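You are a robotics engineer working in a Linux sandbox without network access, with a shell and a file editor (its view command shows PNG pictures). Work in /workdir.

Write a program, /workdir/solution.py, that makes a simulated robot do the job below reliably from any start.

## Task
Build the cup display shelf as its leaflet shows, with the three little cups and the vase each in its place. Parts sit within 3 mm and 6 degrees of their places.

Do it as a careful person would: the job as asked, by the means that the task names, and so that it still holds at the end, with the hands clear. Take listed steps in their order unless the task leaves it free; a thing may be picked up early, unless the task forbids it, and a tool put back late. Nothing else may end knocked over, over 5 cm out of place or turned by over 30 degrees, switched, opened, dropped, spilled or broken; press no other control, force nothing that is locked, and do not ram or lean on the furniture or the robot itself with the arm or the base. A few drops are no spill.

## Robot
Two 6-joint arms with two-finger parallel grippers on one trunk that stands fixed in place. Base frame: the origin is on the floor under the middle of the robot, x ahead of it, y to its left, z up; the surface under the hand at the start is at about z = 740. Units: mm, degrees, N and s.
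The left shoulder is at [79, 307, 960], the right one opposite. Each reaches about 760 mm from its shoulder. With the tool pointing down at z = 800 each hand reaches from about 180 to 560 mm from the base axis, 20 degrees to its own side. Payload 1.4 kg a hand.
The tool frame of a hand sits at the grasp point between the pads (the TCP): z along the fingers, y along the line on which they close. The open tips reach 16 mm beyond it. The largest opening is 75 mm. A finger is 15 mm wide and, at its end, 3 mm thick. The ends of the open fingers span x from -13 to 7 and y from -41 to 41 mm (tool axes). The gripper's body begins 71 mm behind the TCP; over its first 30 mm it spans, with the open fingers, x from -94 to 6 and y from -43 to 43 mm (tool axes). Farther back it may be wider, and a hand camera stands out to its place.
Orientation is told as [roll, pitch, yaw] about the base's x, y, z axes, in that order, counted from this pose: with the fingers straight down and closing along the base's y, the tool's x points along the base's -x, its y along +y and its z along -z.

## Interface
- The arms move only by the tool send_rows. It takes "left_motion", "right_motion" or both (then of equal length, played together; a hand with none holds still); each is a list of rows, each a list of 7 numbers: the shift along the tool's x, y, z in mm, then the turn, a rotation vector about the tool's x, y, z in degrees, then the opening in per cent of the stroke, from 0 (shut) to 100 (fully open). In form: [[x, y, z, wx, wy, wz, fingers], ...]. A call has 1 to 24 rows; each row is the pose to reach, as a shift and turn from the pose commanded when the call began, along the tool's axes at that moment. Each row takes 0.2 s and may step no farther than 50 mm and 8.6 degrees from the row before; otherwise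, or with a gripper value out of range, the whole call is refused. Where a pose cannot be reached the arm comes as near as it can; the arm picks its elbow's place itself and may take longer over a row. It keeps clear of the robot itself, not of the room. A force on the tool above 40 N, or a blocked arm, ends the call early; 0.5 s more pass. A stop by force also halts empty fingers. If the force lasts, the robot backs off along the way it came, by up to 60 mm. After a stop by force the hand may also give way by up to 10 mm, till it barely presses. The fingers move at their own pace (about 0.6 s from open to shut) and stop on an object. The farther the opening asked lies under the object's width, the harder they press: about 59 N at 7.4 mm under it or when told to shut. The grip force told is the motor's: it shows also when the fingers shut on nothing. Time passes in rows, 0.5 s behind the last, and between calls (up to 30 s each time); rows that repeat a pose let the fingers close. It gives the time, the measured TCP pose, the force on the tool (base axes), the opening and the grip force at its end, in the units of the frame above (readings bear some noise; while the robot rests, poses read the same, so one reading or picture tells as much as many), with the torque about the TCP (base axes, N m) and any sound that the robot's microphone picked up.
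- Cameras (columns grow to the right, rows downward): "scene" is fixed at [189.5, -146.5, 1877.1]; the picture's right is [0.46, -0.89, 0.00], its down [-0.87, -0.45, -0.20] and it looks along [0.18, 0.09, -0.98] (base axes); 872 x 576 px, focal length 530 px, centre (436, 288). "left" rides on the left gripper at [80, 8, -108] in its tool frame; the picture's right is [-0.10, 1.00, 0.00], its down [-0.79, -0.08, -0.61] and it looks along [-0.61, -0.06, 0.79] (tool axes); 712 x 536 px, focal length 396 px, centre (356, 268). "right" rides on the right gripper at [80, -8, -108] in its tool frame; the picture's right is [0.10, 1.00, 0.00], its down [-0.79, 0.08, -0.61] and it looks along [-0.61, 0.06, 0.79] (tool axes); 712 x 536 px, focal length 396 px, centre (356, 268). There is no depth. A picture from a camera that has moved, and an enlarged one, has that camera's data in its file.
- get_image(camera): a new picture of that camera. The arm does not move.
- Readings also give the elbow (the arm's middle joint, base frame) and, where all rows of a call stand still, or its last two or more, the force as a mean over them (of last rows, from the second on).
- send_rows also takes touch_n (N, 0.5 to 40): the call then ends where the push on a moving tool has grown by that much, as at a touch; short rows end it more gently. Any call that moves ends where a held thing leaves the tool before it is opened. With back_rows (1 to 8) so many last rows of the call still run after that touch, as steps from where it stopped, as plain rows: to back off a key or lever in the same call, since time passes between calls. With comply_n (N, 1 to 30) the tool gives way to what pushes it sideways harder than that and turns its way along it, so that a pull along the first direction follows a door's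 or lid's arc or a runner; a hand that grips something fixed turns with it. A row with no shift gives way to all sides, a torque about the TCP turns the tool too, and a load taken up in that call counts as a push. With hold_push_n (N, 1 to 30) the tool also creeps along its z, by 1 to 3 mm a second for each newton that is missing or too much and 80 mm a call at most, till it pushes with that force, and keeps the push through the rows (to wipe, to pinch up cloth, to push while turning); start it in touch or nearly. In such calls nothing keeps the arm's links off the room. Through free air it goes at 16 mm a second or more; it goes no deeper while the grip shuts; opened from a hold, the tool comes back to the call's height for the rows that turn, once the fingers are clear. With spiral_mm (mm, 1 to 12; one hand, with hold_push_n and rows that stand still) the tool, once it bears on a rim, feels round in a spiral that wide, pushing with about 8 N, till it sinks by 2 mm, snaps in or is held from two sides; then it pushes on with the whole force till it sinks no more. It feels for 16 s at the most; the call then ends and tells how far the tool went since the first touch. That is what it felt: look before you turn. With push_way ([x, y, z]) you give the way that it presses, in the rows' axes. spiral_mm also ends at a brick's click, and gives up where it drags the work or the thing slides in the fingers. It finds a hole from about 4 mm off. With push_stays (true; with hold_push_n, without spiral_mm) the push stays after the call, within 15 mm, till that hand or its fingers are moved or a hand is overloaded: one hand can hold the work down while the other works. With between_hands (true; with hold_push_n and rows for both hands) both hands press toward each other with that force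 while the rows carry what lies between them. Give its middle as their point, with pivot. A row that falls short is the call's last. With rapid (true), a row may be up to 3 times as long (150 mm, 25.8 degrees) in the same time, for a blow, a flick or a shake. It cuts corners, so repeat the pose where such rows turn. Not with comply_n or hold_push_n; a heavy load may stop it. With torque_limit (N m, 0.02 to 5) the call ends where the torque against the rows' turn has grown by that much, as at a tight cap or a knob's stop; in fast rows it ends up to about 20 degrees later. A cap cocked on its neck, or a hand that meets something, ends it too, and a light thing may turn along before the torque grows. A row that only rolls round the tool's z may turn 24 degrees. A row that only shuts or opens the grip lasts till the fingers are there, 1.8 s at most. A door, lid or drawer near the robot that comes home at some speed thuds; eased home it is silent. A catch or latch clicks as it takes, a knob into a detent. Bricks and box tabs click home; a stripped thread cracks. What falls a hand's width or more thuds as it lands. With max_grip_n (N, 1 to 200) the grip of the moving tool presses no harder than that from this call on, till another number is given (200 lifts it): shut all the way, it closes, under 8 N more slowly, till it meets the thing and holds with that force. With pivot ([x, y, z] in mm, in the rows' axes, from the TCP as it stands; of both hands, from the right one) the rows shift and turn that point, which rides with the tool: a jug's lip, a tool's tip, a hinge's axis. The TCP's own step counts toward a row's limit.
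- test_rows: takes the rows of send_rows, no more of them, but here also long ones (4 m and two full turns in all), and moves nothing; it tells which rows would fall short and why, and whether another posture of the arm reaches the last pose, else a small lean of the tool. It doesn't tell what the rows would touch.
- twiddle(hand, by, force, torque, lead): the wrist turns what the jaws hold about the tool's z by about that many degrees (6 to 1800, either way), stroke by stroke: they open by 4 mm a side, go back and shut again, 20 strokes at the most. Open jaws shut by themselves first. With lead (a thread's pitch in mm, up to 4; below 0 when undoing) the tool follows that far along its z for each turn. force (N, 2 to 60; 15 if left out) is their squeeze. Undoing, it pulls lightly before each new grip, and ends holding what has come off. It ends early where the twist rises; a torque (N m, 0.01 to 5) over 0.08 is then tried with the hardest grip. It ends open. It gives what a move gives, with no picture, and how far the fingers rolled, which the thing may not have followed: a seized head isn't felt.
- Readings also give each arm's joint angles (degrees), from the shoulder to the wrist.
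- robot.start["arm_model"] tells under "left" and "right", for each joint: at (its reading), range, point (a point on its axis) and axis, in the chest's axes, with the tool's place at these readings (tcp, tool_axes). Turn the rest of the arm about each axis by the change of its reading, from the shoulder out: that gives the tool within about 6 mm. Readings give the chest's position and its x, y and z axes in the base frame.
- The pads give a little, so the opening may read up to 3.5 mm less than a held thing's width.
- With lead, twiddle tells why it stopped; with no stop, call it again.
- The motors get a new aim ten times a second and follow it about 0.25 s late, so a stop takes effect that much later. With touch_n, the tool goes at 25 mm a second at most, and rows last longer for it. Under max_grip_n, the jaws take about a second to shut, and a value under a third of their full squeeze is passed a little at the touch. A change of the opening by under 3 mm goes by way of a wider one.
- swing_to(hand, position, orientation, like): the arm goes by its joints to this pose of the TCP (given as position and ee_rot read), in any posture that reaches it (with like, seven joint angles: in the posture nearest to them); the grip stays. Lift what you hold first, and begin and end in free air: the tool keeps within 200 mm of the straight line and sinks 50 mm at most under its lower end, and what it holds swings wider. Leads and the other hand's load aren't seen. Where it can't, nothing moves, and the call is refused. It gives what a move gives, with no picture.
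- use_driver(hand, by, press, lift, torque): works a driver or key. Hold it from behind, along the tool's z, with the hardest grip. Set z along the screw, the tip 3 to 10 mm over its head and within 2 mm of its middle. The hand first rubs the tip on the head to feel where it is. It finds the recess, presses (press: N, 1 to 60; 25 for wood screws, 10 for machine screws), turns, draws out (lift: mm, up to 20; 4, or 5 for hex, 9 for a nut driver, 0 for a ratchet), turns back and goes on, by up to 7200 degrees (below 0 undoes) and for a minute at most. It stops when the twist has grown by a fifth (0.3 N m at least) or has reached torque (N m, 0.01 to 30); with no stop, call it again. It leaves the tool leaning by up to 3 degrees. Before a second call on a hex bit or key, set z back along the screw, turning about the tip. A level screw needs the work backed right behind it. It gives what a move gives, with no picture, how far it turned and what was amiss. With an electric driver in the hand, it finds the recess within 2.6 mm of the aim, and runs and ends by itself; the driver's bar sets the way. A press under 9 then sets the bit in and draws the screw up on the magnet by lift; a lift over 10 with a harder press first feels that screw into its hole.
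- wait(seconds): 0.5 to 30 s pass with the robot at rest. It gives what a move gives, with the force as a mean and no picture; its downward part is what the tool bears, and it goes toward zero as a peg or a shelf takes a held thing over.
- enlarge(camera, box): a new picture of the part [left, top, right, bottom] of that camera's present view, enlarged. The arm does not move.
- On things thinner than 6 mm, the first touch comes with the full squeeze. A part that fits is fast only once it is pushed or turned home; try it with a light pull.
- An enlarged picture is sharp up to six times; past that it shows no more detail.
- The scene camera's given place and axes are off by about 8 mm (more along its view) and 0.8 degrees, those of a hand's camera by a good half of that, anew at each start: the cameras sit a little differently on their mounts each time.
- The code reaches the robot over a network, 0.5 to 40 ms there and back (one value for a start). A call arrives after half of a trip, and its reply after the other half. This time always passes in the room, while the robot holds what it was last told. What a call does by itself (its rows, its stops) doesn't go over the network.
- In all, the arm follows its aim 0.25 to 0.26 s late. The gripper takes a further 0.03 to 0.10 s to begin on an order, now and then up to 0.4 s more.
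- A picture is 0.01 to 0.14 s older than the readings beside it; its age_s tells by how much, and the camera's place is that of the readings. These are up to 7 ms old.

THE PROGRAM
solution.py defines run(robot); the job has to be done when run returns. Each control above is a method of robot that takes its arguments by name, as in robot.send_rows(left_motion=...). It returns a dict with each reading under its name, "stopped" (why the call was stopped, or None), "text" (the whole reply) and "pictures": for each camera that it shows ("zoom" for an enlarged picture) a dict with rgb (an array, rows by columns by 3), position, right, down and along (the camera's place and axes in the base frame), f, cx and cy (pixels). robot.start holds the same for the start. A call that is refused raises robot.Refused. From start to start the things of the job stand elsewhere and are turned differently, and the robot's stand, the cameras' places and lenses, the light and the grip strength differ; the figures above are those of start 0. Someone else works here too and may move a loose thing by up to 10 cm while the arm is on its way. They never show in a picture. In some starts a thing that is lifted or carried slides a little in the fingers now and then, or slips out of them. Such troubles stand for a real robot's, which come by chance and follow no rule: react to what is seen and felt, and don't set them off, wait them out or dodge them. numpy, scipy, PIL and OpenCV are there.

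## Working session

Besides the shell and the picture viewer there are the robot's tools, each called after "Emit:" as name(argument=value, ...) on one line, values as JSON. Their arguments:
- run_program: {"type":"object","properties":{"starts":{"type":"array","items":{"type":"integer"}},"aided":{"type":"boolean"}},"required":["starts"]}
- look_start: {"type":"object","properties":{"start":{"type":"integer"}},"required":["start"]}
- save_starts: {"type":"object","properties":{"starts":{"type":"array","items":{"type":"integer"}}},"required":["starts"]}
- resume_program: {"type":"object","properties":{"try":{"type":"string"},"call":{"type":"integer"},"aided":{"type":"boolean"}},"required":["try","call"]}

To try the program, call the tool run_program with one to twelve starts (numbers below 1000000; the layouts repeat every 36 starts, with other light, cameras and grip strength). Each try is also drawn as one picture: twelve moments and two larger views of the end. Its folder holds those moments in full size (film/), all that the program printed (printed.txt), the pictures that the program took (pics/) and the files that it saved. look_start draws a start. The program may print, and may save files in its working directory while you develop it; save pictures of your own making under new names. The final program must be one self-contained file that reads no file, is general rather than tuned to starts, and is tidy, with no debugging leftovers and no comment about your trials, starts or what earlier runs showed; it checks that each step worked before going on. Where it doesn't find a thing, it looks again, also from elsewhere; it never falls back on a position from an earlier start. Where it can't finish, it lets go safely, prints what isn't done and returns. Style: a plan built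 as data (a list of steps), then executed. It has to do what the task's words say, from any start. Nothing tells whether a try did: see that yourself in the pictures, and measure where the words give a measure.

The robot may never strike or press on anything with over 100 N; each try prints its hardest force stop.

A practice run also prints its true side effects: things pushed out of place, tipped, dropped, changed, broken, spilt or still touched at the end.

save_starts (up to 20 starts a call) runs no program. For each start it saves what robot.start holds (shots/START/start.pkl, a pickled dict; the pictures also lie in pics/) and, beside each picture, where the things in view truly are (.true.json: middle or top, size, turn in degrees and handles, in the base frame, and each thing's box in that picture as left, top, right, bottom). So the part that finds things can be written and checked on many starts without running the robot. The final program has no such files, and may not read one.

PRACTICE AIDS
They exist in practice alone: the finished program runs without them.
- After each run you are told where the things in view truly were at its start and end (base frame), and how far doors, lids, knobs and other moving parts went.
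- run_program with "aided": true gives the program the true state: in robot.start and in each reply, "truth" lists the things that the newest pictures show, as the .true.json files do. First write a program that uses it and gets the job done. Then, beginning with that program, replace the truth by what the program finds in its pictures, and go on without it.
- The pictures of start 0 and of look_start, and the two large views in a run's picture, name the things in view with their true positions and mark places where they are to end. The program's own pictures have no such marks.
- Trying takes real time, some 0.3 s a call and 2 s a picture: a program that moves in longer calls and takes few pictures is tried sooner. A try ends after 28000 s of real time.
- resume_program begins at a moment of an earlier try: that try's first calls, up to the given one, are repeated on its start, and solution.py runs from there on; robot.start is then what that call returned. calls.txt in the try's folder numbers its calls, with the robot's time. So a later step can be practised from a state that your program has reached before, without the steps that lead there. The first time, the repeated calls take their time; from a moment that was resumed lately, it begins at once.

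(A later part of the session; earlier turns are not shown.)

View /workdir/runs/029_start63/film.png

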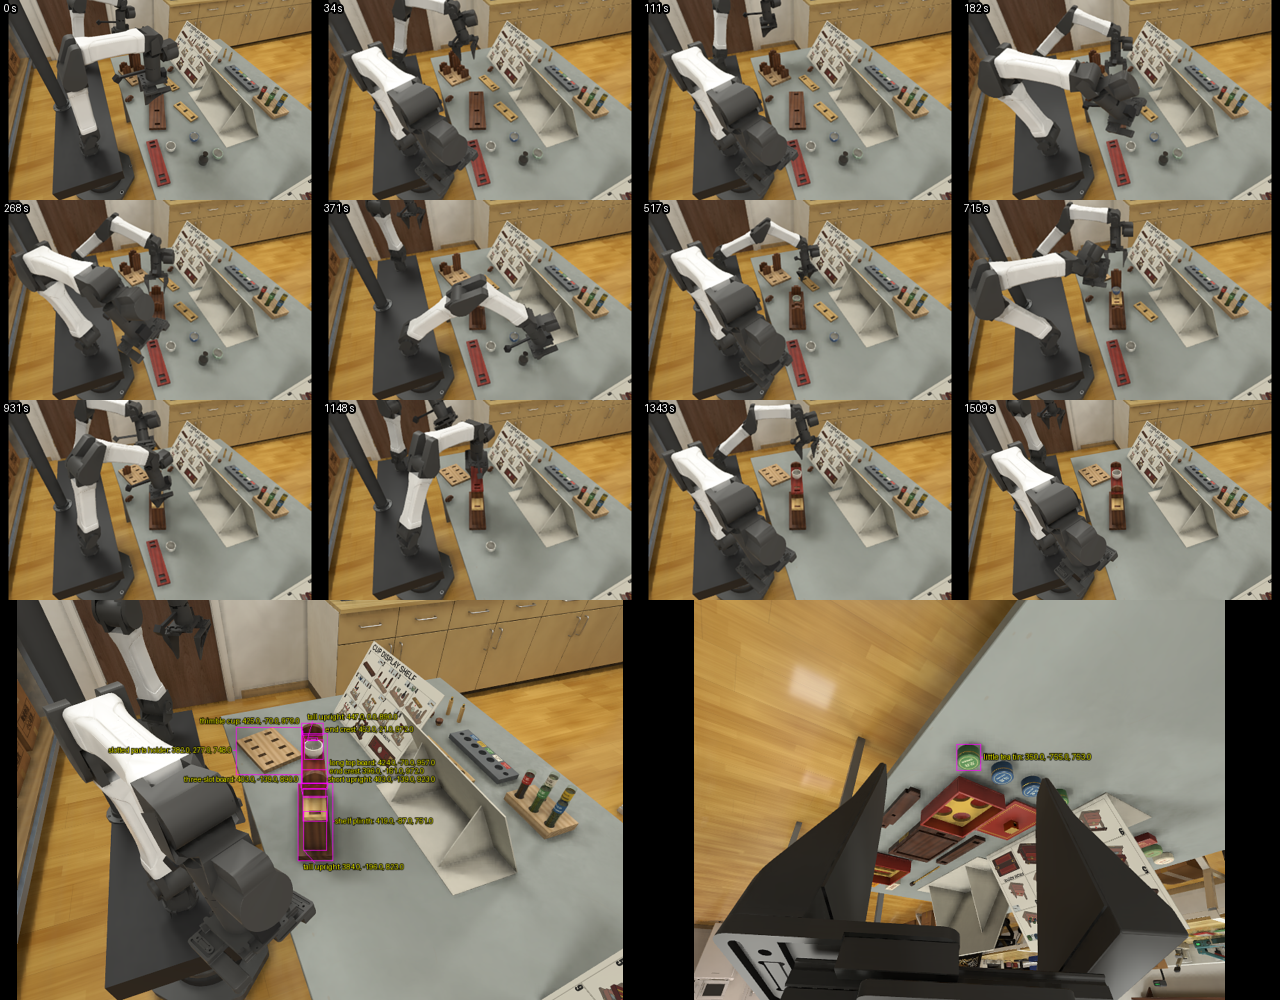

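```bash
cd /workdir && tail -n 30 runs/029_start63/log.txt | cut -c1-200; ls runs/029_start63 | head -40; wc -l src/*.py; cat build.py
```

```text
[2441 c696 t1477] look 207 right 11 good !vase5(0.26 n19 d0.1) crest13(0.71 n108 d0.3)
[2443 c697 t1477] look 208 left 12 good crest13(0.79 n47 d0.2)
[2443 c697 t1477] ===== review snapshot at call 697
[2452 c699 t1487]    travel l x2 way 477 err [ 0.5  1.4 -0.5] 0.5deg dq [ 0.29  0.57 -0.33  0.08 -0.3  -0.05] F [1.1, 1.5, 1.2] w74.7
[2455 c700 t1490]    travel r x1 way 94 err [ 0.3  0.8 -0.2] 0.1deg dq [ 0.11  0.05 -0.03 -0.14 -0.08 -0.04] F [0.8, -0.1, -0.6] w75.0
[2458 c701 t1490] look 209 right 15 good !vase5(0.33 n40 d0.1) crest13(0.60 n50 d0.1)
[2463 c702 t1495]    travel r x1 way 154 err [-0.2 -0.4  0.8] 0.3deg dq [-0.03 -0.14 -0.03  0.04 -0.09 -0.23] F [1.0, -0.2, 0.2] w75.0
[2465 c703 t1495] look 210 right 11 good !four2(0.62 n68 d0.1) !short10(0.55 n22 d0.1) crest13(0.80 n91 d0.1)
[2471 c704 t1501]    travel r x1 way 128 err [-0.4  0.1  0.8] 0.2deg dq [ 0.06 -0.12 -0.09  0.18  0.02  0.13] F [0.5, 1.6, -0.3] w75.0
[2473 c705 t1501] look 211 right 14 good
[2481 c707 t1509]    travel r x2 way 413 err [ 0.1 -1.4  0.5] 0.2deg dq [-0.08  0.11 -0.19 -0.11 -0.09 -0.01] F [-0.1, -1.3, 1.4] w75.0
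[2481 c707 t1509] SAID The shelf is built.
[2481 c707 t1509] ===== end snapshot at call 707
[2481 c707 t1509] end plinth0 True [422.4 -80.6 751. ] [0. 0. 0.]
[2481 c707 t1509] end holder1 True [382.2 283.2 748. ] 
[2481 c707 t1509] end four2 True [436.3 -34.6 823.1] [-48.   -0.3  77.2]
[2481 c707 t1509] end three3 True [ 406.5 -132.9  890.2] [ 54.7   0.3 144.2]
[2481 c707 t1509] end top4 True [427.6 -63.3 957.1] [-18.   -0.1 211.2]
[2481 c707 t1509] end vase5 True [ 400.8 -144.4  803.2] [67.5 -2.2 22. ]
[2481 c707 t1509] end tall6 True [ 388.4 -190.4  823.4] [115.   -0.1  22.4]
[2481 c707 t1509] end tall7 True [449.4   6.4 890.6] [-91.1   0.1  89.6]
[2481 c707 t1509] end short8 True [424.3 -75.5 857.1] [-5.3  0.4 89.6]
[2481 c707 t1509] end short9 True [ 406.7 -132.7  924.1] [ 54.5   0.3 156.6]
[2481 c707 t1509] end short10 True [416.5 -99.5 789.9] [19.8  0.2 22.4]
[2481 c707 t1509] end short11 True [456.6  29.6 790. ] [-115.3    0.3   22.5]
[2481 c707 t1509] end crest12 True [455.1  28.1 972.7] [-113.4   -0.8  223.2]
[2481 c707 t1509] end crest13 True [ 399.4 -154.8  972.7] [ 77.7  -0.1 223.1]
[2481 c707 t1509] end cup14 True [428.4 -63.7 979.4] [-17.9   0.8 223.3]
[2481 c707 t1509] end cup15 True [437.  -34.8 778.4] [-48.    0.6  22.3]
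[2481 c707 t1509] end cup16 True [435.4 -34.7 845.3] [-47.7  -1.1  89.2]
calls.txt
film
film.png
log.txt
looks
moves.txt
pics
printed.txt
snap_134.pkl
snap_170.pkl
snap_199.pkl
snap_24.pkl
snap_241.pkl
snap_301.pkl
snap_332.pkl
snap_393.pkl
snap_435.pkl
snap_502.pkl
snap_536.pkl
snap_566.pkl
snap_571.pkl
snap_619.pkl
snap_62.pkl
snap_697.pkl
snap_707.pkl
snap_94.pkl
solution.py
   150 src/a_geom.py
   295 src/b_shapes.py
   241 src/c_vision.py
    78 src/d_belief.py
   599 src/e_world.py
   447 src/f_plan.py
   127 src/g_arm.py
   525 src/h_job.py
  2462 total
import glob,sys,os
os.chdir('/workdir')
core=''.join(open(f).read() for f in sorted(glob.glob('src/[a-y]_*.py')))
open('core.py','w').write(core)
if len(sys.argv)>1:
    tail='' if sys.argv[1]=='final' else open(sys.argv[1]).read()
    open('solution.py','w').write(core+tail)
print(len(core.splitlines()),'lines')
```

```bash
cd /workdir && cat chk.py; cat tail.py | head -120
```

```text
# reads lines "start: px py yaw; x y z; ..." (true end middles) and tells the largest misses
import sys,numpy as np
from scipy.optimize import minimize_scalar
G={789:[-115,20],823:[115,-47.5],856:[-5],890:[-90,55],923:[55],957:[-17.5],972:[-113,78],778:[-47.5],803:[67.5],845:[-47.5],979:[-17.5]}
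for l in sys.stdin:
    if ':' not in l: continue
    n,r=l.split(':'); r=[np.array(t.split(),float) for t in r.split(';')]; p=r[0]
    def miss(yaw):
        a=np.radians(yaw); d=np.array([np.cos(a),np.sin(a)]); out=[]
        for t in r[1:]:
            z=min(G,key=lambda z:abs(z-t[2])); out.append(min(np.linalg.norm([*(t[:2]-p[:2]-x*d),t[2]-z]) for x in G[z]))
        return np.array(out)
    yaw=minimize_scalar(lambda y:(miss(y)**2).sum(),bounds=(p[2]-.5,p[2]+.5),method='bounded').x
    m=miss(yaw); print(n,len(m),'parts, worst %.1f mm at z=%d'%(m.max(),r[1+m.argmax()][2]),'| with the told angle %.1f'%miss(p[2]).max())


# ======== development only
import pickle, time, os, sys, json, io, traceback
_LOG = open('log.txt', 'w', buffering=1); _T0 = time.time(); _S = dict(calls=0, looks=0, time=0.0)
np.set_printoptions(precision=2, suppress=True, linewidth=200)
_SHAPES = dict(PLINTH=PLINTH, HOLDER=HOLDER, SHORT=SHORT, TALL=TALL, CREST=CREST, FOUR_SLOT=FOUR_SLOT, THREE_SLOT=THREE_SLOT, TOP_BOARD=TOP_BOARD, CUP=CUP, VASE=VASE)
_CLASSES = {k: v for k, v in globals().items() if isinstance(v, type) and v.__module__ == __name__}
def log(*a): print('[%4.0f c%d t%.0f]' % (time.time() - _T0, _S['calls'], _S['time']), *a, file=_LOG)
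class _P(pickle.Pickler):
    def persistent_id(self, o):
        if isinstance(o, Shape): return next(k for k, v in _SHAPES.items() if v is o)
        if isinstance(o, type) and _CLASSES.get(o.__name__) is o: return o.__name__
        if isinstance(o, _Robot): return 'ROBOT'
def _dump(o, f):
    with open(f, 'wb') as h: _P(h).dump(o)
def _load(f, robot):
    u = pickle.Unpickler(open(f, 'rb')); u.persistent_load = lambda k: robot if k == 'ROBOT' else globals()[k]; return u.load()
class _Robot:
    def __init__(s, r): s.r = r; s.start = r.start; s.Refused = r.Refused
    def __getattr__(s, n):
        def f(**k):
            _S['calls'] += 1
            try: rep = getattr(s.r, n)(**k)
            except s.Refused as e: log('REFUSED', n, e); raise
            _S['time'] = rep.get('time', _S['time']); _S['last'] = rep
            if n == 'get_image': _S['pic'] = rep['pictures'][k['camera']]
            else:
                more = [l for l in rep['text'].split('\n') if not l.startswith(('left_', 'right_', 'chest', 'time')) and 'joints allow a turn' not in l and l.strip()]
                if rep.get('stopped') or n != 'send_rows' or any(l not in _S.setdefault('seen', set()) or 'ound' in l for l in more): log('REPLY', n, rep.get('stopped'), '|'.join(more)[:400]); _S.setdefault('seen', set()).update(more)
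            return rep
        return f
def _overlay(view):
    img = view.picture.rgb.copy(); C = view.camera()[0]
    for p in view.world.parts:
        if not p.found or p.last_fit is None: continue
        s = view.sight([p]); T = inv(C) @ p.pose; pts, w, _ = s.samples(T)
        if not len(pts): continue
        uv, n, _ = s.project(T, pts, w); o, st = view.picture.nearest_edge(uv, n, 2.)
        col = (0, 255, 0) if p.last_fit.good else (255, 0, 0)
        for u, a, b in zip(uv, o, st): cv2.circle(img, (int(u[0] * 16), int(u[1] * 16)), 10, col if abs(a) < 1.2 and b > .3 else (255, 0, 255), -1, cv2.LINE_AA, 4)
    return img
def _wrap(cls, name, before=None, after=None):
    f = getattr(cls, name)
    def g(self, *a, **k):
        x = before(self, *a, **k) if before else None
        r = f(self, *a, **k)
        if after: after(self, x, r, *a, **k)
        return r
    setattr(cls, name, g)
def _short(p): return p.name.replace(' upright', '').replace('-slot board', '').replace(' board', '') + str(_S['b'].world.parts.index(p))
def _look0(b, hand=None):
    _S['looks'] += 1; _dump((b.world, hand), 'looks/%03d.pkl' % _S['looks'])
    return {p: (p.found, p.pose) for p in b.world.parts}
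def _look1(b, was, view, hand=None):
    n = _S['looks']; d = dict(_S['pic']); cv2.imwrite('looks/%03d.png' % n, d.pop('rgb')[..., ::-1]); pickle.dump(d, open('looks/%03d.cam' % n, 'wb'))
    cv2.imwrite('looks/%03d.jpg' % n, _overlay(view)[..., ::-1]); out = []
    for p in b.world.parts:
        f = p.last_fit; d = length(was[p][1][:3, 3] - p.pose[:3, 3])
        if was[p][0] != p.found: out.append(('+' if p.found else 'LOST:') + _short(p) + str(p.pose[:3, 3].round().astype(int)))
        elif f is not None and (p.hand or not f.good or d > 3 or p is _S.get('part')): out.append('%s%s(%.2f n%d d%.1f)' % ('' if f.good else '!', _short(p), f.match, f.count, d))
    log('look', n, hand.name if hand else 'scene', '%d good' % sum(bool(p.last_fit and p.last_fit.good) for p in b.world.parts), *out)
_wrap(Builder, 'look', _look0, _look1)
def _moved(tag):
    def after(arm, q0, r, goal, *a, **k):
        q0, c0 = q0; a = ['x%d' % (_S['calls'] - c0)]
        h = arm.hand; T = goal if goal.ndim == 2 else h.pose(goal); q = h.readings(T); e = between(T, h.pose())
        log('  ', tag, h.name[0], *a, *k, 'way %.0f' % length(h.pose(q0)[:3, 3] - T[:3, 3]), 'err', (h.pose() - T)[:3, 3].round(1), '%.1fdeg' % length(e[3:]), 'dq', h.q - q, 'F', _S['last'].get(h.name + '_wrist_force'), 'w%.1f' % h.width)
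        print(json.dumps([tag, h.name, list(a), list(k), *[x.round(3).tolist() for x in (q0, q, h.q, arm.aim)], h.part.name if h.part else None]), file=_MOV)
    return after
_MOV = open('moves.txt', 'w', buffering=1)
for _n in ('travel', 'slide', 'ease'): _wrap(Arm, _n, lambda arm, *a, **k: (arm.hand.q.copy(), _S['calls']), _moved(_n))
_wrap(Arm, 'jaws', None, lambda arm, x, r, o, **k: log('   jaws', o, 'w%.1f' % arm.hand.width, 'N', _S['last'][arm.hand.name + '_gripper_force']))
def _tr0(b, part, leg, step=None, final=False):
    h, g, s = leg.hand, leg.grasp, leg.spot; _S['part'] = part; tl = lambda T: np.degrees(np.arccos(-T[2, 2])); A, B = part.pose @ g.pose, s.pose @ leg.twin @ g.pose
    log('TRANSFER', _short(part), h.name, 'w%.0f depth %.0f tilt %.0f>%.0f' % (g.width, g.depth, tl(A), tl(B)), part.pose[:3, 3].round(), '->', s.pose[:3, 3].round(), 'GOAL' if final else 'station', 'q', h.readings(A).round(), h.readings(B).round())
_wrap(Builder, 'transfer', _tr0)
_print = print
def _said(*a, **k):
    _print(*a, **k)
    if not k: log('SAID', *a)
print = _said
def _snap(b, tag):
    _dump((b, tag, {k: _S[k] for k in ('calls', 'time')}), 'snap_%d.pkl' % _S['calls']); log('=====', tag, 'snapshot at call', _S['calls'])
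_wrap(Builder, 'attempt', lambda b, step: _snap(b, step.name))
_wrap(Builder, 'review', lambda b: _snap(b, 'review'))
_wrap(Builder, 'think_ahead', lambda b: _snap(b, 'think'))
def vagueness(self, part, support):
    """How uncertain the level place of a part's feet over a support is."""
    T, rows = relative(support.estimate(), part.estimate())
    spreads = [self.belief.spread(T[:2, :3] @ adjoint(shift(*-foot))[:3] @ rows) for foot in part.shape.feet]
    return np.sqrt(np.linalg.eigvalsh(spreads).max())

World.vagueness = vagueness
def _w0(b, hand, tool, used): return b.world.vagueness(hand.part, b.world.plinth)
_wrap(Builder, 'watch', _w0, lambda b, x, r, hand, tool, used: log('WATCH %.2f' % x, 'far %.0f' % length(b.world.other(hand).camera()[0][:3, 3] - hand.part.middle)))
_wrap(Builder, 'inspect', None, lambda b, x, r, hand, support=None: hand.part and b.world.plinth.found and log('   vague %.2f' % b.world.vagueness(hand.part, b.world.plinth)))
def _init1(b, x, r, robot): _S['b'] = b
_wrap(Builder, '__init__', None, _init1)
_R = np.random.default_rng(int(os.getcwd().split('start')[-1]) + 1000 * int(os.getcwd().split('/')[-1][:3]) if 'start' in os.getcwd() else 0); _CFG = json.load(open('/workdir/dev.json'))
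def _take1(w, x, r, hand, part, grasp):
    _S['fuse'] = None
    if part not in _S.setdefault('dropped', set()) and _R.random() < _CFG.get('drop', 0):
        _S['fuse'] = _R.choice(4, p=[.2, .3, .38, .12]) if part.shape.profile is None else _R.choice(3, p=[.45, .4, .15])
_wrap(World, 'take', None, _take1)
_follow = Arm.follow
def _follow1(arm, paths, free=True):
    part = arm.hand.part
    if part and _S.get('fuse') is not None:
        _S['fuse'] -= 1
        if _S['fuse'] < 0:
            _S['fuse'] = None; _S['dropped'].add(part); path = np.concatenate([paths[0]] + [p[1:] for p in paths[1:]])
            _follow(arm, [path[:_R.integers(2, len(path) + 1)]], False); log('DROP', _short(part), part.middle.round())
            arm.jaws(min(arm.hand.grasp.width + 8, 75)); arm.jaws(0, max_grip_n=200); arm.jaws(0); log('NOT DROPPED')
    _follow(arm, paths, free)
Arm.follow = _follow1
_wrap(Builder, 'shove', lambda b, part, hand, first, last: log('SHOVE', _short(part), hand.name, first[:3, 3].round(), last[:3, 3].round()))
_wrap(Builder, 'make_way', lambda b, part, goal: log('MAKEWAY', _short(part), part.pose.round(2)[:3].tolist()))
_run = run
def run(robot):
```

```bash
cd /workdir && cat src/a_geom.py src/b_shapes.py
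```

```text
"""Builds the cup display shelf of the leaflet with a two-armed robot.

Every part is known by its shape.  A Kalman filter holds the poses of the parts together with the
errors of the arms and cameras, and is fed by fitting the parts' edges to pictures.  The leaflet is
a list of steps; for each part a grasp and a free path are planned, the part is carried to its
place and eased home, and the result is looked at before the next part is fetched.

Units: mm and degrees.  Poses are 4 x 4 matrices in the robot's base frame.
"""
import contextlib
import copy
import itertools

import cv2
import numpy as np
from scipy.ndimage import maximum_filter, median_filter, minimum_filter
from scipy.sparse.csgraph import shortest_path
from scipy.spatial import ConvexHull
from scipy.spatial.transform import Rotation

cv2.setNumThreads(1)

TABLE = 740.0
DEG = np.pi / 180
X, Y, Z = 0, 1, 2


# ---------------------------------------------------------------- poses

def shift(x, y, z):
    T = np.tile(np.eye(4), np.broadcast(x, y, z).shape + (1, 1))
    T[..., 0, 3], T[..., 1, 3], T[..., 2, 3] = x, y, z
    return T


def turn(axis, angle):
    c, s = np.cos(np.multiply(angle, DEG)), np.sin(np.multiply(angle, DEG))
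    T = np.tile(np.eye(4), c.shape + (1, 1))
    i, j = (axis + 1) % 3, (axis + 2) % 3
    T[..., i, i], T[..., i, j], T[..., j, i], T[..., j, j] = c, -s, s, c
    return T


def inv(T):
    out = np.zeros_like(T)
    out[..., :3, :3] = np.swapaxes(T[..., :3, :3], -1, -2)
    out[..., :3, 3:] = -out[..., :3, :3] @ T[..., :3, 3:]
    out[..., 3, 3] = 1
    return out


def motion(v):
    """The pose change of a shift and a rotation vector."""
    T = shift(*v[:3])
    T[:3, :3] = Rotation.from_rotvec(np.array(v[3:], float) * DEG).as_matrix()
    return T


def between(A, B):
    """The shift and rotation vector that lead from pose A to pose B, in A's axes."""
    D = inv(A) @ B
    return np.concatenate([D[..., :3, 3], Rotation.from_matrix(D[..., :3, :3]).as_rotvec() / DEG], -1)


def adjoint(T):
    """Turns a small motion told in the frame T into the same motion told in T's parent frame."""
    A = np.zeros((6, 6))
    A[:3, :3] = A[3:, 3:] = T[:3, :3]
    A[:3, 3:] = np.cross(T[:3, 3], T[:3, :3].T).T * DEG
    return A


def moved(T, points):
    return points @ np.swapaxes(T[..., :3, :3], -1, -2) + T[..., None, :3, 3]


def length(v):
    return np.sqrt((v * v).sum(-1))


def unit(v):
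    return v / np.maximum(length(v), 1e-9)[..., None]


def grid(*axes):
    return np.array(list(itertools.product(*axes)), float)


def thinned(points, spacing):
    return points[np.unique(np.floor(points / spacing), axis=0, return_index=True)[1]]


def ring(radius, z, count):
    a = np.arange(count) * 2 * np.pi / count
    return np.c_[radius * np.cos(a), radius * np.sin(a), np.full(count, z)]


# ---------------------------------------------------------------- the arms' kinematics

SIDES = {'left': 1, 'right': -1}
DOWN = np.diag([-1.0, 1, -1, 1])
LINKS = [shift(0, 0, 0), shift(20, 0, 0), shift(0, 0, 264), shift(245, 0, 60), shift(0, 0, -74), shift(0, 0, 0)]
AXES = [Z, Y, Y, Y, X, Z]
FLANGE = shift(-44, 0, -166.3) @ DOWN
LOWEST = np.array([-120, -42, -88, -178, -88, -118.0])
HIGHEST = np.array([120, 118, 85, -2, 88, 118.0])


def frames(side, q):
    """The frames of the six joints and of the tool at the joint angles q."""
    T, out = shift(60, 300 * side, 960), []
    for j in range(6):
        T = T @ LINKS[j] @ turn(AXES[j], q[..., j])
        out.append(T)
    return out + [T @ FLANGE]


def tool_pose(side, q):
    return frames(side, q)[-1]


def joint_angles(side, T):
    """The joint angles for tool poses; NaN where the arm is too short."""
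    wrist = (T @ inv(FLANGE))[..., :3, 3] - [60, 300 * side, 960]
    swing = np.arctan2(wrist[..., 1], wrist[..., 0]) / DEG
    R = turn(Z, -swing) @ T @ DOWN
    pitch = np.arctan2(R[..., 0, 2], R[..., 2, 2])
    pitch = np.where(pitch > 2.0, pitch - 2 * np.pi, pitch)
    lean = -np.arcsin(np.clip(R[..., 1, 2], -1, 1))
    roll = np.arctan2(R[..., 1, 0], R[..., 1, 1])
    r = length(wrist[..., :2]) - 20 + 74 * np.sin(pitch)
    z = wrist[..., 2] + 74 * np.cos(pitch)
    span, upper, fore = np.hypot(r, z), 264, np.hypot(245, 60)
    with np.errstate(invalid='ignore'):
        shoulder = np.arctan2(r, z) - np.arccos((upper ** 2 + span ** 2 - fore ** 2) / (2 * upper * span))
        elbow = np.arccos((span ** 2 - upper ** 2 - fore ** 2) / (2 * upper * fore)) - np.arctan2(245, 60)
    return np.stack([swing * DEG, shoulder, elbow, pitch - shoulder - elbow, lean, roll], -1) / DEG


def jacobian(side, q):
    """The tool's motion, in its own axes, for one degree of each joint."""
    *joints, tool = frames(side, q)
    return np.array([adjoint(inv(tool) @ F)[:, 3 + axis] for F, axis in zip(joints, AXES)]).T


def room_to_limits(q):
    """How many degrees the joint nearest to its limit has left; negative if out of reach."""
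    room = np.minimum(q - LOWEST, HIGHEST - q)
    room[..., 2] = np.minimum(room[..., 2], q[..., 2] + 66)
    return np.nan_to_num(room.min(-1), nan=-99)


# ---------------------------------------------------------------- shapes

class Solid:
    """The convex hull of some points."""

    def __init__(self, points):
        hull = ConvexHull(points)
        self.corners = np.asarray(points, float)[hull.vertices]
        self.planes = np.unique(hull.equations.round(5), axis=0)
        self.centre = (self.corners.min(0) + self.corners.max(0)) / 2
        self.half = self.corners.max(0) - self.centre
        self.radius = length(self.corners - self.centre).max()
        self.struts = np.unique(np.sort(np.concatenate([hull.simplices[:, :2], hull.simplices[:, 1:],
                                                        hull.simplices[:, ::2]])), axis=0)
        self.struts = hull.points[self.struts]

    def box_distance(self, points):
        beyond = np.abs(points - self.centre) - self.half
        return length(beyond.clip(0)) + beyond.max(-1).clip(max=0)

    def distance(self, points):
        """How far the points lie outside, at least; negative inside."""
        return np.maximum((points @ self.planes[:, :3].T + self.planes[:, 3]).max(-1), self.box_distance(points))

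    def wire(self, spacing):
        """Points along the edges."""
        points = np.concatenate([np.linspace(a, b, int(length(b - a) / spacing) + 2) for a, b in self.struts])
        return np.r_[self.corners, thinned(points, spacing)]

    def blocks(self, eye, points, grow):
        """Whether the solid, grown by so much, lies between the eye and each point."""
        start = self.planes[:, :3] @ eye + self.planes[:, 3] - grow
        slope = (points - eye) @ self.planes[:, :3].T
        t = -start / np.where(slope == 0, 1e-9, slope)
        return np.where(slope < 0, t, 0).max(1) < np.where(slope >= 0, t, 1).min(1).clip(max=1)


def box(xs, ys, zs):
    return Solid(grid(xs, ys, zs))


def loop(points):
    return np.stack([points, np.roll(points, -1, 0)], 1)


def rectangle(x, half_x, half_y, z):
    return loop(np.array([(x - half_x, -half_y, z), (x + half_x, -half_y, z),
                          (x + half_x, half_y, z), (x - half_x, half_y, z)], float))


HALF_TURN = turn(Z, 180)
SLOT = (6.4, 13.4)
TENON = 11.0
PLATE_GRIPS = [(0, X, 12), (0, Y, 56), (6, Y, 56), (-6, Y, 56)]


class Shape:
    """A part's form.  Its origin lies in the middle of the face that it rests on when in place.

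    solids: convex pieces; edges: straight edges that show in pictures; skin: points on its surface;
    twins: the turns that leave it looking the same; grips: (point, closing axis, width);
    usual: the share of its edges that a picture shows at least; wobble: how far its height and its
    two tilts may be off when it stands on the table; feet: the points that have to meet its support;
    leeway: how far off its place it may be left without another try.
    """
    profile, squeeze, tenon, usual, wobble, leeway = None, 55.0, 0.0, 0.7, (0.1, 0.1, 0.1), 1.9
    feet = grid([0], (-13, 13), [-TENON])

    def finish(self, colour, solids, edges, twins, grips):
        self.colour, self.solids, self.twins, self.grips = colour, solids, np.array(twins), grips
        self.edges = np.concatenate(edges) if edges else np.zeros((0, 2, 3))
        self.corners = np.concatenate([s.corners for s in solids])
        low, high = self.corners.min(0), self.corners.max(0)
        self.centre, self.size, self.top = (low + high) / 2, high - low, high[2]
        self.radius = length(self.corners - self.centre).max()
        points = grid(*[np.linspace(a, b, int((b - a) / 3) + 2) for a, b in zip(low + 0.2, high - 0.2)])
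        points = points[np.abs(self.distance(points) + 0.5) < 0.6]
        self.hull = Solid(self.corners)
        self.skin = np.r_[thinned(points, 9), self.hull.corners]
        self.core = self.centre + 0.75 * (self.skin - self.centre)

    def distance(self, points):
        return np.min([s.distance(points) for s in self.solids], 0)

    def swivel(self, pose):
        """The turn on the table that moves its outline by a few millimetres; 0 if no turn shows."""
        return 0 if self.profile is not None and abs(pose[2, 2]) > 0.9 else 250 / self.radius

    def on_table(self, T):
        """The part so turned, resting on the table above the origin."""
        middle = moved(T, self.centre[None])[0]
        return shift(-middle[0], -middle[1], TABLE - moved(T, self.corners)[:, 2].min()) @ T

    def rests(self, fallen):
        """The ways in which it may rest on the table: as laid out, or also after a fall."""
        return [self.on_table(T) for T in [np.eye(4)] + (self.falls if fallen else [])]


class Slab(Shape):
    """A board with slots along its middle line."""
    wobble, falls = (0.03, 0.02, 0.01), []

    def __init__(self, colour, size, slots, foot, bevel):
        x, y, h = size[0] / 2, size[1] / 2, size[2]
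        self.slots = slots
        bounds = [-x] + [s + d for s in slots for d in (-SLOT[0], SLOT[0])] + [x]
        solids = [box((-x, x), (side * SLOT[1], side * y), (0, h)) for side in (-1, 1)]
        solids += [box(ends, (-y, y), (0, h)) for ends in zip(bounds[::2], bounds[1::2])]
        top, bottom = rectangle(0, x - bevel, y - bevel, h - 0.1), rectangle(0, x - bevel, y - bevel, foot)
        edges = [top, bottom, np.stack([top[:, 0], bottom[:, 0]], 1)]
        edges += [rectangle(s, *np.add(SLOT, 0.6 * bevel), z) for s in slots for z in ([h] if foot > 1 else [h, 0])]
        self.finish(colour, solids, edges, [np.eye(4)], [])


class Board(Slab):
    """A shelf board: gripped across its width, or lengthwise with a finger in a slot."""
    usual = 0.8

    def __init__(self, colour, long, slots):
        super().__init__(colour, (long, 56, 12), slots, foot=0.1, bevel=0.14)
        over = shift(0, 0, 12) @ turn(X, 180)
        self.twins = np.array([np.eye(4), HALF_TURN, over, over @ HALF_TURN])
        self.feet = grid((-0.4 * long, 0.4 * long), [0], [0])
        self.grips = [((x, 0, 12), Y, 56) for x in (0, -20, 20, -40, 40, -60, 60)]
        starts = [-long / 2] + [s + SLOT[0] for s in slots]
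        ends = [s - SLOT[0] for s in slots] + [long / 2]
        self.grips += [(((a + b) / 2, 0, 12), X, b - a) for a in starts for b in ends if 5 < b - a < 69]


def tenon_shape(root, tip):
    """The solid and the edges of a tenon that reaches from one height to another."""
    base, rim = rectangle(0, 6, 13, root), rectangle(0, 6, 13, tip - 1.4 * np.sign(tip - root))
    end = rectangle(0, 4.5, 11.5, tip)
    solid = Solid(np.r_[base[:, 0], rim[:, 0], end[:, 0]])
    return solid, [rim, end, np.stack([base[:, 0], rim[:, 0]], 1), base[::2]]


def plate_edges(outline):
    """The edges of a plate 12 mm thick with this open outline of (y, z) points."""
    front, back = [np.c_[np.full(len(outline), x), outline] for x in (-5.8, 5.8)]
    return [loop(front)[:-1], loop(back)[:-1], np.stack([front, back], 1)[1:-1]]


class Upright(Shape):
    tenon, falls = TENON, [turn(Y, 90), turn(X, 90)]

    def __init__(self, high):
        self.high = high
        solids, edges = [box((-6, 6), (-28, 28), (0, high))], []
        for root, tip in ((0, -TENON), (high, high + TENON)):
            solid, lines = tenon_shape(root, tip)
            solids, edges = solids + [solid], edges + lines
        for s in (-1, 1):
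            edges += plate_edges([(13 * s, 0.1), (27.85 * s, 0.1), (27.85 * s, high - 0.1), (13 * s, high - 0.1)])
        over = shift(0, 0, high) @ turn(X, 180)
        heights = sorted({10, 25, high / 2, high - 25, high - 10})
        grips = [((x, 0, z), axis, width) for z in heights for x, axis, width in PLATE_GRIPS]
        self.finish('brown', solids, edges, [np.eye(4), HALF_TURN, over, over @ HALF_TURN], grips)


class Crest(Shape):
    tenon, usual, wobble, falls = TENON, 0.72, (0.5, 0.5, 5), [turn(Y, 90)]

    def __init__(self):
        half = [(13, 0.5), (27.9, 0.5), (27.9, 11.7), (20, 21.7)]
        outline = half + [(0, 30)] + [(-y, z) for y, z in half[::-1]]
        solid, edges = tenon_shape(0, -TENON)
        body = Solid([(x, y, z) for x in (-6, 6) for y, z in outline])
        heights = {X: (15, 20), Y: (8, 12.5)}
        grips = [((x, 0, z), axis, width) for x, axis, width in PLATE_GRIPS for z in heights[axis]]
        self.finish('brown', [body, solid], edges + plate_edges(outline), [np.eye(4), HALF_TURN], grips)


class Vessel(Shape):
    """A turned cup or vase; pieces are runs of (radius, height), each of them convex."""
    squeeze, feet, leeway = 20.0, np.zeros((1, 3)), 1.2

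    def __init__(self, colour, usual, pieces, rims, grips, falls):
        self.usual, self.falls = usual, [turn(Y, angle) for angle in falls]
        self.profile = np.concatenate([loop(np.array(p, float))[:-1] for p in pieces])
        self.rims = rims
        solids = [Solid(np.concatenate([ring(r, z, 16) for r, z in p])) for p in pieces]
        self.finish(colour, solids, [], turn(Z, np.arange(0, 360, 15)), [((0, 0, z), Y, w) for z, w in grips])

    def outline(self, eye):
        """The rims and the outline as seen from the eye, as short straight edges."""
        edges = [loop(ring(r, z, 28)) for r, z in self.rims]
        away, bearing = np.hypot(eye[0], eye[1]) + 1e-6, np.arctan2(eye[1], eye[0])
        (r0, z0), (r1, z1) = self.profile[:, 0].T, self.profile[:, 1].T
        graze = (r0 + (r1 - r0) / (z1 - z0) * (eye[2] - z0)) / away
        spread = np.arccos(graze.clip(-1, 1))
        for side in (-1, 1):
            a = bearing + side * spread
            for i in range(len(a)):
                if abs(graze[i]) < 1:
                    edges.append([[(r * np.cos(a[i]), r * np.sin(a[i]), z) for r, z in self.profile[i]]])
                start = a[i - 1] if i else bearing
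                arc = np.linspace(start, a[i], int(abs(a[i] - start) / 0.25) + 2)
                edges.append(loop(np.c_[r0[i] * np.cos(arc), r0[i] * np.sin(arc), z0[i] + 0 * arc])[:-1])
        return np.concatenate(edges)


PLINTH = Slab('brown', (280, 88, 22), (-115, 20, 115), foot=3.0, bevel=0.35)
SHORT, TALL, CREST = Upright(55), Upright(122), Crest()
FOUR_SLOT = Board('yellow', 165, (-67.5, -42.5, 42.5, 67.5))
THREE_SLOT = Board('yellow', 150, (-60, 0, 60))
TOP_BOARD = Board('red', 219, (-95.5, -72.5, 72.5, 95.5))
CUP = Vessel('glaze', 0.63, [[(14.3, 0), (14.6, 2.8)], [(14.6, 2.8), (22.35, 12.7), (23.05, 32.25)]],
             rims=[(23.05, 32.25), (20.4, 32.25)], grips=[(22, 45), (15.5, 45)], falls=[90, 180])
VASE = Vessel('black', 0.54, [[(14.8, 0), (20.75, 12.9), (20.75, 39.5), (7.7, 60.8)], [(7.7, 60.8), (7.7, 77)],
                              [(7.7, 77), (11.07, 82.35)]],
              rims=[(11.07, 82.35)], grips=[(71, 22), (30, 41)], falls=[90])

HOLDER_SLOTS = {(x, y): None for x in (-75, -25, 25, 75) for y in (-40, 40)}
HOLDER_SLOTS.update({(-75, -40): SHORT, (-25, -40): SHORT, (25, 40): SHORT, (75, 40): SHORT,
                     (-75, 40): TALL, (-25, 40): TALL})
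HOLDER = Slab('pale', (200, 150, 16), (), foot=0.0, bevel=0.1)
HOLDER.edges = np.concatenate([HOLDER.edges] + [rectangle(x, 7, 14, 16) + (0, y, 0) for x, y in HOLDER_SLOTS])


# ---------------------------------------------------------------- the robot; its gripper in the tool's frame

PLATFORM = box((-79.5, 162.7), (-433.3, 433.3), (796, 858))
POLE = box((-50, 50), (-50, 50), (850, 1900))


class Platform:
    """The outline of the platform under the arms, which tells where the fixed camera sits."""
    profile, solids = None, [PLATFORM]
    edges = np.concatenate([rectangle(PLATFORM.centre[X], *PLATFORM.half[:2], z) for z in (796, 858)])


def finger_piece(*levels):
    """A piece of the +y finger from (z, near x, far x, inner y, outer y) levels; y counts from the pad."""
    return np.array([(x, y, z) for z, near, far, inner, outer in levels for x in (near, far) for y in (inner, outer)])


FINGER = [finger_piece((16, 2, -8, 0, 2.5), (13, 4, -11, 0, 3), (-11, 4, -31, 0.5, 7.6)),
          finger_piece((-11, 4, -31, 0.5, 7.6), (-30, 4, -49, 1.8, 15.8), (-47, 4, -70, 1.8, 23.2)),
          finger_piece((-47, 4, -74, 1.8, 23.2), (-57, 6, -98, 1.8, 23), (-66, 6.5, -98, 1.8, 23))]
FINGER_SOLIDS = {1: [Solid(p) for p in FINGER], -1: [Solid(p * (1, -1, 1)) for p in FINGER]}
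FINGER_EDGES = np.array([[(4.04, 2.48, 14.69), (3.49, 7.53, -10.72)], [(3.49, 7.53, -10.72), (3.38, 23.16, -47.56)],
                         [(3.38, 23.16, -47.56), (6.5, 22.77, -62.54)], [(1.55, -0.04, 16), (-7.15, -0.12, 15.69)],
                         [(-7.15, -0.12, 15.69), (-19.73, -0.11, 1.58)],
                         [(-19.73, -0.11, 1.58), (-47.63, 1.82, -29.3)]])
PALM = box((-98, 7), (-50, 50), (-88, -59))
SLIDER = box((-98, 7), (-23, 23), (-70, -57))
PAD = np.array([-3.0, 0, 8])
MOUNTS = {'left': motion([79.6, 7.9, -108.5, -28.44, -31.38, 91.75]),
          'right': motion([79.3, -7.8, -108.5, -30.58, -27.72, 81.06])}


def gripper_solids(width):
    fingers = [(solid, shift(0, side * width / 2, 0)) for side in (1, -1) for solid in FINGER_SOLIDS[side]]
    return fingers + [(PALM, np.eye(4))] + [(SLIDER, shift(0, side * width / 2, 0)) for side in (1, -1)]


FINGER_WIRE = np.concatenate([s.wire(step) for s, step in zip(FINGER_SOLIDS[1] + [SLIDER], (3, 5, 8, 12))])
PALM_WIRE = PALM.wire(12)


def gripper_points(width):
    finger = FINGER_WIRE + (0, width / 2, 0)
    return np.r_[finger, finger * (1, -1, 1), PALM_WIRE]


class Fingers:
    """The outline of the fingers, which tells where a hand's camera sits."""
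    profile, solids = None, []

    def __init__(self, width):
        edges = FINGER_EDGES + (0, width / 2, 0)
        self.edges = np.r_[edges, edges * (1, -1, 1)]


def balls(start, end, radius, count):
    return np.c_[np.linspace(start, end, count), np.full(count, radius)]


ARM_BALLS = {0: balls((10, 0, -40), (20, 0, 0), 55, 2),
             1: np.r_[balls((0, 0, 50), (0, 0, 215), 42, 5), [(0, 0, 264, 55)]],
             2: np.r_[[(30, 0, 45, 56)], balls((75, 0, 60), (215, 0, 60), 38, 5)],
             3: np.array([(0, 0, 0, 46), (35, 0, -30, 36), (60, 0, -74, 44)], float),
             6: np.r_[balls((-44, 0, -105), (-44, 0, -180), 35, 4), balls((-5, 0, -122), (67, 0, -122), 9, 7),
                      [(88, 0, -119, 24), (-78, 0, -102, 26)]]}


def arm_balls(side, q):
    """Balls that cover an arm above its palm: centre and radius."""
    F = frames(side, q)
    centres = np.concatenate([moved(F[j], b[:, :3]) for j, b in ARM_BALLS.items()], -2)
    radii = np.concatenate([b[:, 3] for b in ARM_BALLS.values()])
    return np.concatenate([centres, np.broadcast_to(radii[:, None], centres.shape[:-1] + (1,))], -1)
```

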